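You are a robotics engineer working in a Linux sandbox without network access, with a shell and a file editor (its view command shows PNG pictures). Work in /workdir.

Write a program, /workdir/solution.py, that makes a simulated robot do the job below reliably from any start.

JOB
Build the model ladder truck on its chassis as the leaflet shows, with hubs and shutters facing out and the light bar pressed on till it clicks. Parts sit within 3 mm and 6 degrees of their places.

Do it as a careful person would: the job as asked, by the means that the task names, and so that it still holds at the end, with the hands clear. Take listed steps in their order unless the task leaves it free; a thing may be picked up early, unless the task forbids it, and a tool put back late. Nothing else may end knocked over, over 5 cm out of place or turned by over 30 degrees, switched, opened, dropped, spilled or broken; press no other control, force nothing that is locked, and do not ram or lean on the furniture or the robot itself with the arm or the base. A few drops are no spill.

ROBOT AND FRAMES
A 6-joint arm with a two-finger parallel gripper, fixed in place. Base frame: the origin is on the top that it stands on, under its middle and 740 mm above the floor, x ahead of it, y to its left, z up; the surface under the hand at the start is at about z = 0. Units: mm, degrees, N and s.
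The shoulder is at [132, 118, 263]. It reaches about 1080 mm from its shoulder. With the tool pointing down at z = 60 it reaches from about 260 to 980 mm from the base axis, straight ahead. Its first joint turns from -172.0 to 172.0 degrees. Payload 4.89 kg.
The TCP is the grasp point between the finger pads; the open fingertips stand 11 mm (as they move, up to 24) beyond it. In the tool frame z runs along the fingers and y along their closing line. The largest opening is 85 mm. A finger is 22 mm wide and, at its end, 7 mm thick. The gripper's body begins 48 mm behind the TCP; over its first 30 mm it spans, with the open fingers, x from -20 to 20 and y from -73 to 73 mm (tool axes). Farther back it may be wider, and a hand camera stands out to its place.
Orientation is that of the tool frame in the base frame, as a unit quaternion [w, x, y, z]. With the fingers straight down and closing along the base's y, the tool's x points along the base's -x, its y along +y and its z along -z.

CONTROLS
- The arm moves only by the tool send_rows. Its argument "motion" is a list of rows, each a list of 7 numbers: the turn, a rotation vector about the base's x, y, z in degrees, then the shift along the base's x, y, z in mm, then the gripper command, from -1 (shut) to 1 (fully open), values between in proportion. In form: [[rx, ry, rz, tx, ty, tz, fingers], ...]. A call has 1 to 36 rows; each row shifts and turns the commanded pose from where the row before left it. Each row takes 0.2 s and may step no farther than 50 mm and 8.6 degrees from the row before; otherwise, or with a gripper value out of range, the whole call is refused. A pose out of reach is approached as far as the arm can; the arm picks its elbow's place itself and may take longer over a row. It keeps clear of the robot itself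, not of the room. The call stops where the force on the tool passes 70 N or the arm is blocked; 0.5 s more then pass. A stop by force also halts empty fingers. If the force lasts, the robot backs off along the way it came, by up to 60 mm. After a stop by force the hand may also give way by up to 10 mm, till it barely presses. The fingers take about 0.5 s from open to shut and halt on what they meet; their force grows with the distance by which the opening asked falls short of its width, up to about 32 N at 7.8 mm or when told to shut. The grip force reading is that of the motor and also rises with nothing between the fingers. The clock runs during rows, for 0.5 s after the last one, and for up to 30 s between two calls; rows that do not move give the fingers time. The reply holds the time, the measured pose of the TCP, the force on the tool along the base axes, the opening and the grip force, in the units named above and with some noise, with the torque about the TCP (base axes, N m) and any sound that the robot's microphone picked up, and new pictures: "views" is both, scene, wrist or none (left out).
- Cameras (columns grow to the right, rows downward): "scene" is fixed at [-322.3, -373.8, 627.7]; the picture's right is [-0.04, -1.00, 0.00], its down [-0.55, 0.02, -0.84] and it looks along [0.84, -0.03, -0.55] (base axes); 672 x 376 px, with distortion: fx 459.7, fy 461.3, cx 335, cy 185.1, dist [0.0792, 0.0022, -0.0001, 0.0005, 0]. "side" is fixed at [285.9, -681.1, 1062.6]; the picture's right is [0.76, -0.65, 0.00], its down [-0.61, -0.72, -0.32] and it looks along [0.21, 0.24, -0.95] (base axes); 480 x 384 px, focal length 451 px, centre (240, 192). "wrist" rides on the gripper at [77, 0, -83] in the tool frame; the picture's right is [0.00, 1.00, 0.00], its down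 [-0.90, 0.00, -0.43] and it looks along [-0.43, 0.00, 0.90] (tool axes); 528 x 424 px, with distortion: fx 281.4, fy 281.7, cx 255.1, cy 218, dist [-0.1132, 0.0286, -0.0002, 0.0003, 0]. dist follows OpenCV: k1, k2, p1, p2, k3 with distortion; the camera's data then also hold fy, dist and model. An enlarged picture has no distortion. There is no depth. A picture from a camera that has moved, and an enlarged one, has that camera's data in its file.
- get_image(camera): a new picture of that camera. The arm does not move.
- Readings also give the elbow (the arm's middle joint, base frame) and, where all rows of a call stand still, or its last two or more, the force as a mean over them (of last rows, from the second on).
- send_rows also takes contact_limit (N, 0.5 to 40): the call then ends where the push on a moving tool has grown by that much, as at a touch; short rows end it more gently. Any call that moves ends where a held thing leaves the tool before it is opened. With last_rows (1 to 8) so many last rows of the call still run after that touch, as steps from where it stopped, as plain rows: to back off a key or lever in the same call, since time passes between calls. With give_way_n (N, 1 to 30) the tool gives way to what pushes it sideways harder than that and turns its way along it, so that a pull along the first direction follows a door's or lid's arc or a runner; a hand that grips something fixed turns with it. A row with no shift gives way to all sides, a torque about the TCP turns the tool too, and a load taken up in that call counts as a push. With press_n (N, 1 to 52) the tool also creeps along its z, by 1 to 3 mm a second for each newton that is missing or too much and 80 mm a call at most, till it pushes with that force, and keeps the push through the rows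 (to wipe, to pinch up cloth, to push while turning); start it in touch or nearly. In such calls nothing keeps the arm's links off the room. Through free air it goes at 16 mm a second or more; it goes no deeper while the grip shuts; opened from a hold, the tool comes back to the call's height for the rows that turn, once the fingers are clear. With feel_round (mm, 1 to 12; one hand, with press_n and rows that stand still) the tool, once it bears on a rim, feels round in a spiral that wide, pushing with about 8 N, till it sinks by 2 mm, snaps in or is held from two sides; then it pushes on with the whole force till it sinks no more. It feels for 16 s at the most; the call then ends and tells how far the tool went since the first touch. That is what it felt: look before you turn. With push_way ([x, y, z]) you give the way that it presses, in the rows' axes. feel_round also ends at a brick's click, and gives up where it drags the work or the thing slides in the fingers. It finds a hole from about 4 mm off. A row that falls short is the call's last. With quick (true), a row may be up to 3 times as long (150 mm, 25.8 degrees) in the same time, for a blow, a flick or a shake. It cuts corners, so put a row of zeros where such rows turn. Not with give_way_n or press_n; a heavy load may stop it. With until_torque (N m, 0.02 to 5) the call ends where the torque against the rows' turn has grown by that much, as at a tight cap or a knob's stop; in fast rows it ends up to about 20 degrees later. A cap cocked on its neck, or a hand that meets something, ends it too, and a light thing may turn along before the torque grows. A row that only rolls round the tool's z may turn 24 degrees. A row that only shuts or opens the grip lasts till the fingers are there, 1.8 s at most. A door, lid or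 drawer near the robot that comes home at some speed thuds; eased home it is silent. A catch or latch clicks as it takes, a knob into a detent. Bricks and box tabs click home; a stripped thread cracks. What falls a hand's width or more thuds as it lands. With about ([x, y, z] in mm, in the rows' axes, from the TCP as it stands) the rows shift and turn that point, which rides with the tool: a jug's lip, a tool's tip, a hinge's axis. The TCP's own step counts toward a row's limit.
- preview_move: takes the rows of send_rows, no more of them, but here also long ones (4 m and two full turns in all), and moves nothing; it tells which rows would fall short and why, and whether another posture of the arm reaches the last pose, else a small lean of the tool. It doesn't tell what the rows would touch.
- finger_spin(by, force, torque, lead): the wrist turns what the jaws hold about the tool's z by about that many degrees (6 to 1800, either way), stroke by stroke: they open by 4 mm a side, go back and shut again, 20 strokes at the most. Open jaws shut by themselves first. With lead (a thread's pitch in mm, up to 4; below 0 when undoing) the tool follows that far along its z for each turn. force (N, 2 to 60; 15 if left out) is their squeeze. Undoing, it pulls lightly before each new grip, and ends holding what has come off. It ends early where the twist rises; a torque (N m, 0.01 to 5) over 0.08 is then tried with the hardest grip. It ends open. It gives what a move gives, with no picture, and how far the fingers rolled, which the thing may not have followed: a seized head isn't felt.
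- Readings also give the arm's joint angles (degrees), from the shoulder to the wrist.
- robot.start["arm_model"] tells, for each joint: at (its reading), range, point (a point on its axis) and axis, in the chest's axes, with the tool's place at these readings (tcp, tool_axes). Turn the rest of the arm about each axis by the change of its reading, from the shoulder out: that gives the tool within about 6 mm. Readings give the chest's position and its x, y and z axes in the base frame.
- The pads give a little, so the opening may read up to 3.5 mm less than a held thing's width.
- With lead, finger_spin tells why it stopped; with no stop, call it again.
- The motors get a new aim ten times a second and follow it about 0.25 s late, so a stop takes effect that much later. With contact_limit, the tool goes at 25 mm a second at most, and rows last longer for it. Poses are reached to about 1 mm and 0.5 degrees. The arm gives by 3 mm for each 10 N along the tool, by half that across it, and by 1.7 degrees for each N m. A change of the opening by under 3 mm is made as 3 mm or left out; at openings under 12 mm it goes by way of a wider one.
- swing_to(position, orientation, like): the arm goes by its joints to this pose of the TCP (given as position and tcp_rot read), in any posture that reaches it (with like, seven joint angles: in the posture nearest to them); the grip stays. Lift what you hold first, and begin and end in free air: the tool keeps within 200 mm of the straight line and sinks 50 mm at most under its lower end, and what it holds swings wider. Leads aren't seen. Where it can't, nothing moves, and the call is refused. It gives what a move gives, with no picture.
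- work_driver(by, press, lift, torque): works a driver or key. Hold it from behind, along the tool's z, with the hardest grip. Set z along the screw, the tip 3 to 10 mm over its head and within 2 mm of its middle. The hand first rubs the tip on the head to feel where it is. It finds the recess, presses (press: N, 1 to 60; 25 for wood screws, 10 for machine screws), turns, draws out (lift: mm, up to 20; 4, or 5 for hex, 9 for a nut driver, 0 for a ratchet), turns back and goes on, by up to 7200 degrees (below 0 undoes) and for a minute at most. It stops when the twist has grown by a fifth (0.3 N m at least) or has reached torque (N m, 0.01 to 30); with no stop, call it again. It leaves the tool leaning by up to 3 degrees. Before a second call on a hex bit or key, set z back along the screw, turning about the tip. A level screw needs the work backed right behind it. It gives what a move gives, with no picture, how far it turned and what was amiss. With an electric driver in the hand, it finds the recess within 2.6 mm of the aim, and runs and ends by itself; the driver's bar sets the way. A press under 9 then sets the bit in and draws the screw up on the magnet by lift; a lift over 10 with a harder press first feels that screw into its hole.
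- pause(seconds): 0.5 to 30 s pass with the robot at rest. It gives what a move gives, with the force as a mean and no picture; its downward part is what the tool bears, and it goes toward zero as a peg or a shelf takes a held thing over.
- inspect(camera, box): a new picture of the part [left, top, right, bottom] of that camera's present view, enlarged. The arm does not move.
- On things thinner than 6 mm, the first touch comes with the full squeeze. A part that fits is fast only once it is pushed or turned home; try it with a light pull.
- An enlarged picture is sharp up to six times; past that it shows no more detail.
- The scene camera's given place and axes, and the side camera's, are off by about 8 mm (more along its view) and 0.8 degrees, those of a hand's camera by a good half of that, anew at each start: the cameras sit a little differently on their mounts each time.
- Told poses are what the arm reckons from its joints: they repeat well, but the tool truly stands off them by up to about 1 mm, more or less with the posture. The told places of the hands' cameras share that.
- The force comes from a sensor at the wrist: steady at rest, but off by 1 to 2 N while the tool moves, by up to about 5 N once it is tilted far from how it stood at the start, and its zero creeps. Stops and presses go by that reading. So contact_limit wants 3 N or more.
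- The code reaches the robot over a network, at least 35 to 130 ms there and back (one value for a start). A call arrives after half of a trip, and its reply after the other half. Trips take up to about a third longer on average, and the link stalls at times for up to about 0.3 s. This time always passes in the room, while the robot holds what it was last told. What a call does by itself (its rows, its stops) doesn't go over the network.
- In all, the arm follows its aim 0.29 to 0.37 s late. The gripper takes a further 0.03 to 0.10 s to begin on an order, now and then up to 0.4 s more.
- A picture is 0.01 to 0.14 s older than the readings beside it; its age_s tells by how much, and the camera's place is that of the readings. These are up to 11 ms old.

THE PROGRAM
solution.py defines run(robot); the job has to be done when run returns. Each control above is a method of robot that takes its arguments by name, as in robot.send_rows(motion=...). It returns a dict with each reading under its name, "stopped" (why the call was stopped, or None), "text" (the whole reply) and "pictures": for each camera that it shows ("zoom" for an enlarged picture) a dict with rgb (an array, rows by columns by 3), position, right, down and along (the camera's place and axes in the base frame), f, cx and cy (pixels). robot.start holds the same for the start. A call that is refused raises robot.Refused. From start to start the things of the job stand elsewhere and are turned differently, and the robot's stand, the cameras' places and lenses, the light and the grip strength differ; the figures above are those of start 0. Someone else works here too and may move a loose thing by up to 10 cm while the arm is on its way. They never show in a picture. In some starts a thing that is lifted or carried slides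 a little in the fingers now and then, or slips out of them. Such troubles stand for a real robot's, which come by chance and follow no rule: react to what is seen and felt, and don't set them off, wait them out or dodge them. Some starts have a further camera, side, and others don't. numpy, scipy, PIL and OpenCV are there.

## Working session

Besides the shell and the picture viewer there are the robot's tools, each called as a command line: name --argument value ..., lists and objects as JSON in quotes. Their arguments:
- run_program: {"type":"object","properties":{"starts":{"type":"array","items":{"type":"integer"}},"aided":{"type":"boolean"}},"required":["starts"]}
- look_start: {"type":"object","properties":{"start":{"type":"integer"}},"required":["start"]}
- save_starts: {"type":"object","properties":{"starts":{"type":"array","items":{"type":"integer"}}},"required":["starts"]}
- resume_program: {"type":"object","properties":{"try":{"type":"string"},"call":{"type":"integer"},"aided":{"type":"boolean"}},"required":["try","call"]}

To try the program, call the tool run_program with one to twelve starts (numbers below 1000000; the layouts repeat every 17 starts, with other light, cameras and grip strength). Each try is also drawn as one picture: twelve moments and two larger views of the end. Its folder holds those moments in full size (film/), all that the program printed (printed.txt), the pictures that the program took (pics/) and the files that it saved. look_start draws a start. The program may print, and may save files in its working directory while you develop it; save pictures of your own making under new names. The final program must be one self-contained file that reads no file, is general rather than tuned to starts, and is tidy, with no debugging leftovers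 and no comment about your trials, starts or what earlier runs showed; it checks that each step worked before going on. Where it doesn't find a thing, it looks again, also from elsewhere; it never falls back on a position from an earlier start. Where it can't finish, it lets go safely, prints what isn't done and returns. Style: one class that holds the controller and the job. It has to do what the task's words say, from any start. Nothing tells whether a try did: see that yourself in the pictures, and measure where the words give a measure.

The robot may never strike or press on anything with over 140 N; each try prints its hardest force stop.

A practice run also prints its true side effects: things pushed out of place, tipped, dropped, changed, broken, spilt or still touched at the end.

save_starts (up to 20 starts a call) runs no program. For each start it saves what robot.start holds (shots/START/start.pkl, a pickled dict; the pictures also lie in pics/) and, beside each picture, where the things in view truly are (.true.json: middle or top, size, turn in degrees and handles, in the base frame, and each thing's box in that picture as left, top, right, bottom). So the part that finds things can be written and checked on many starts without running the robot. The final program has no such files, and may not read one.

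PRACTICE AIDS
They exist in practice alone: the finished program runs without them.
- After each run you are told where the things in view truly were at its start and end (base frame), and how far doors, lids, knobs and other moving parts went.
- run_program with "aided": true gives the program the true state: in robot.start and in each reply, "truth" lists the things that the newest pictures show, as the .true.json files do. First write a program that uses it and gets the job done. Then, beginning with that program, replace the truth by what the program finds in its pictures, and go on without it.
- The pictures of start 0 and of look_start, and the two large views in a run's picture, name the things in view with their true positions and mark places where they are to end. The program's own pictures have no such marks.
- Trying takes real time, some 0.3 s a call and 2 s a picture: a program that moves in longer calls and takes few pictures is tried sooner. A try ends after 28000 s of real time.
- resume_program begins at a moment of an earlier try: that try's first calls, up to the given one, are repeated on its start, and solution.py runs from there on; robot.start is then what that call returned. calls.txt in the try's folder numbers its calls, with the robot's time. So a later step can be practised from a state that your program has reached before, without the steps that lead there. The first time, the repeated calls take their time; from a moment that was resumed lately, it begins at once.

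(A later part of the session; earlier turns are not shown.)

View /tmp/m1.png

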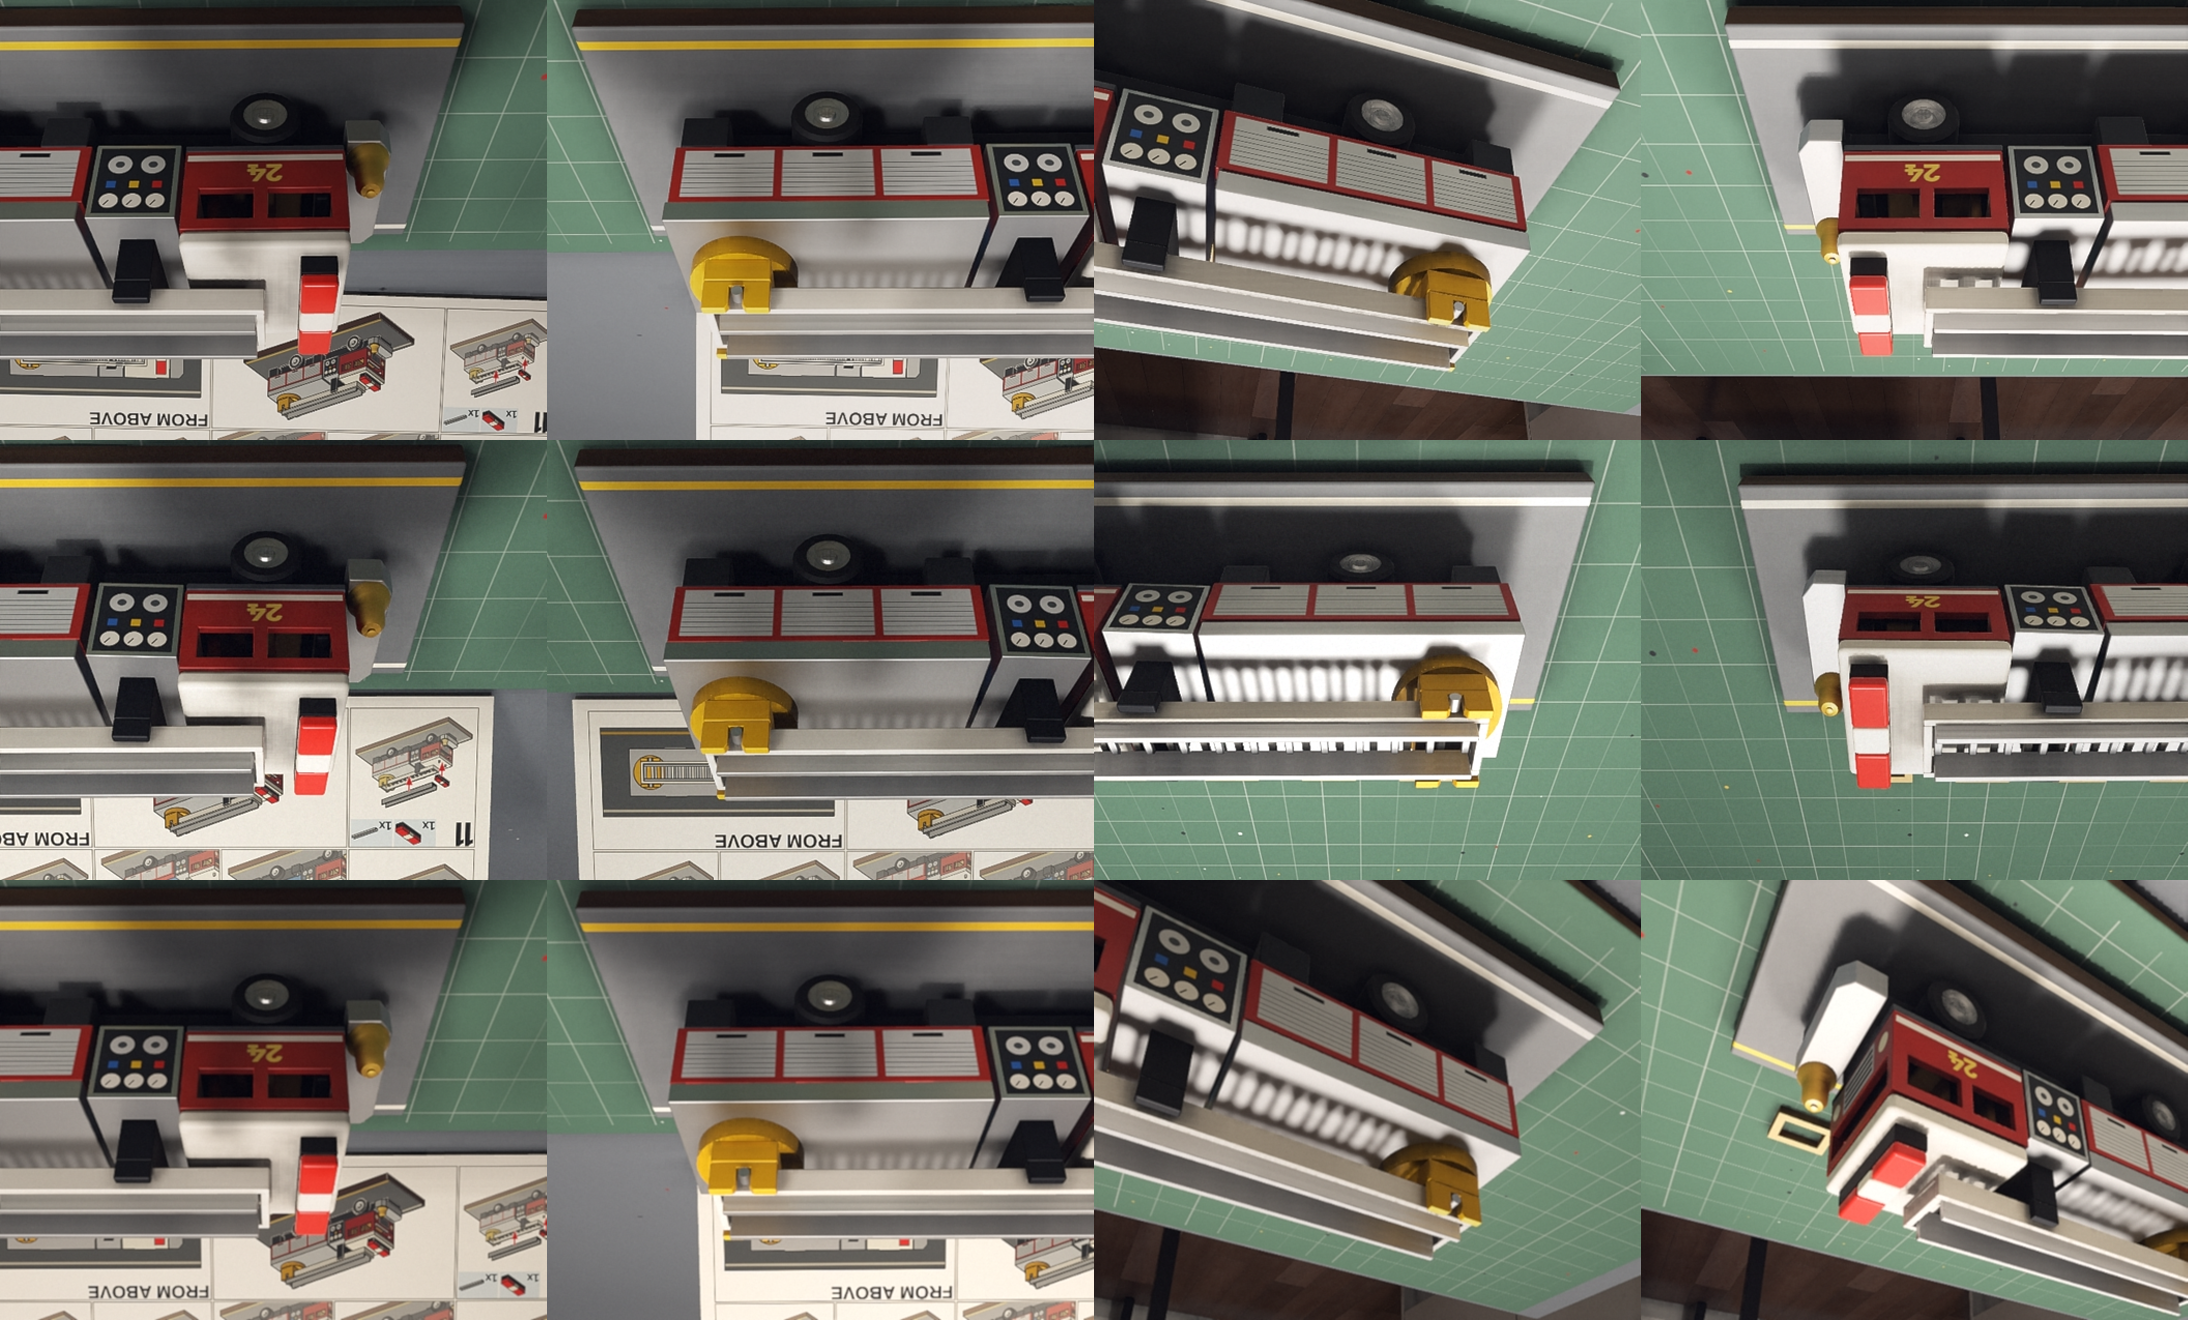

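View /tmp/m2.png

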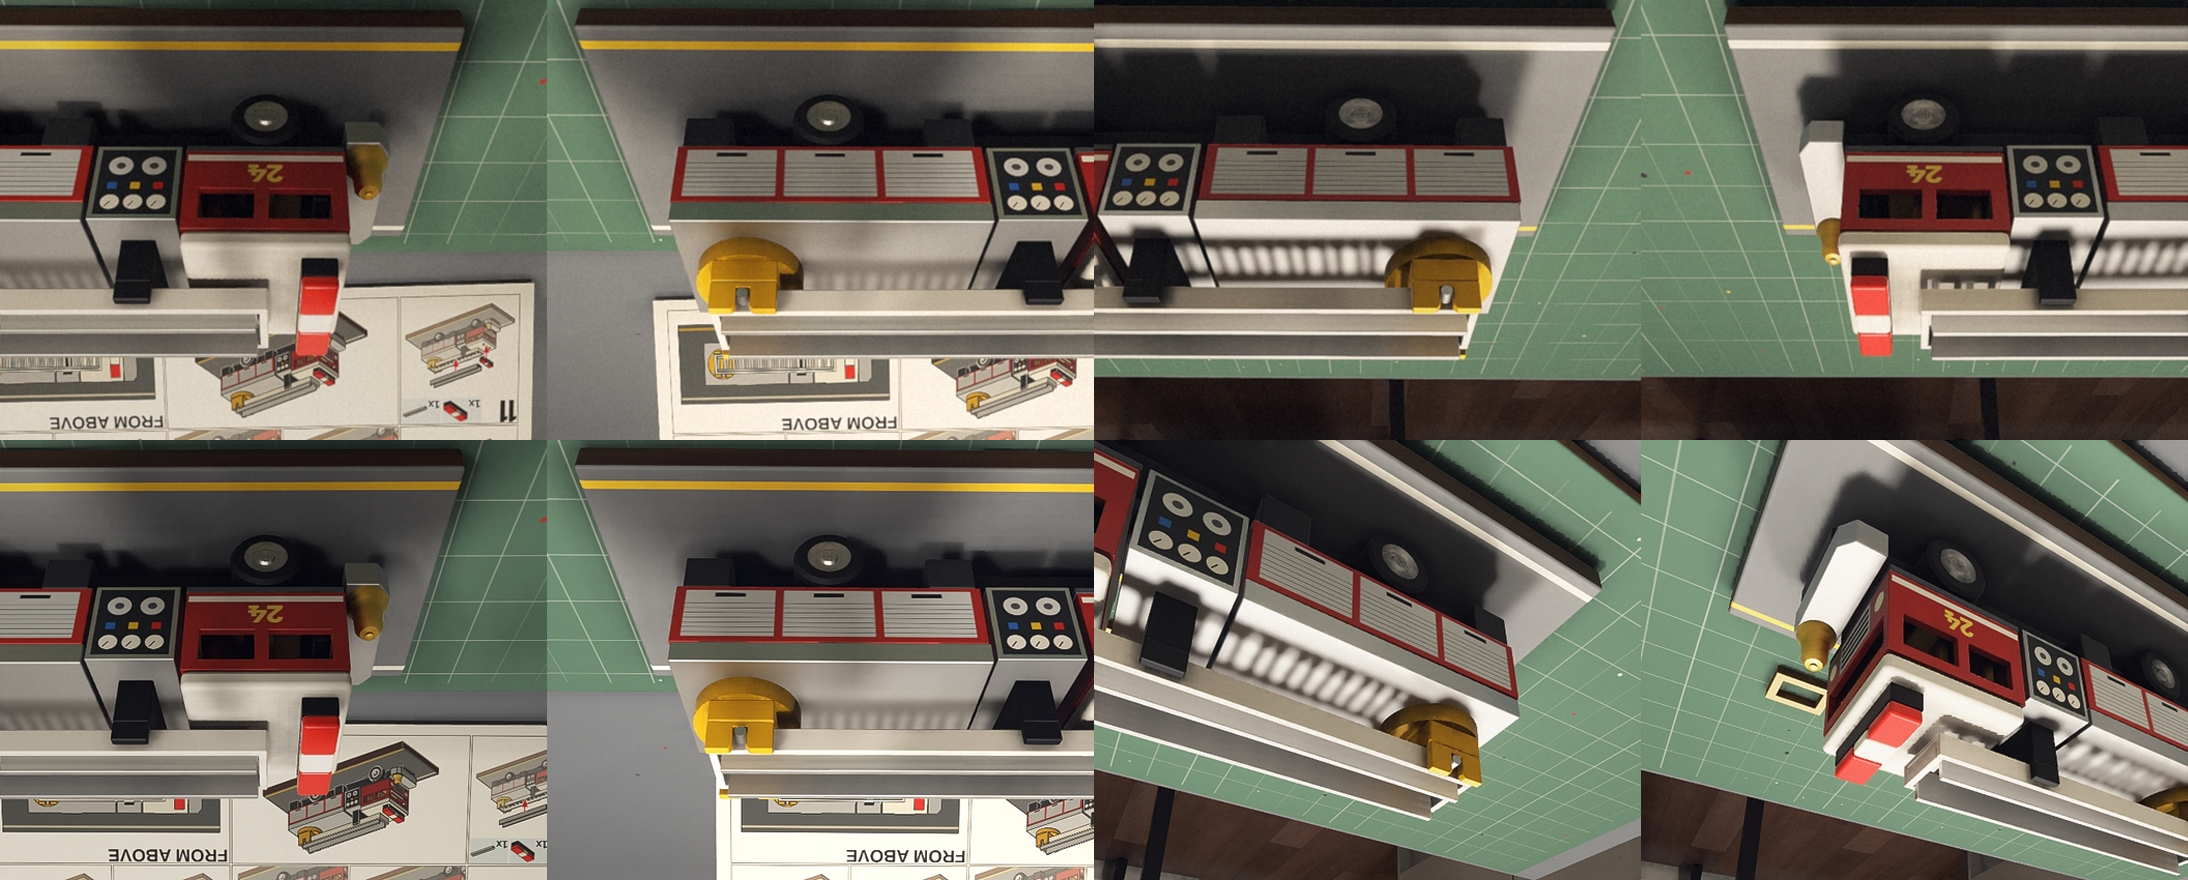

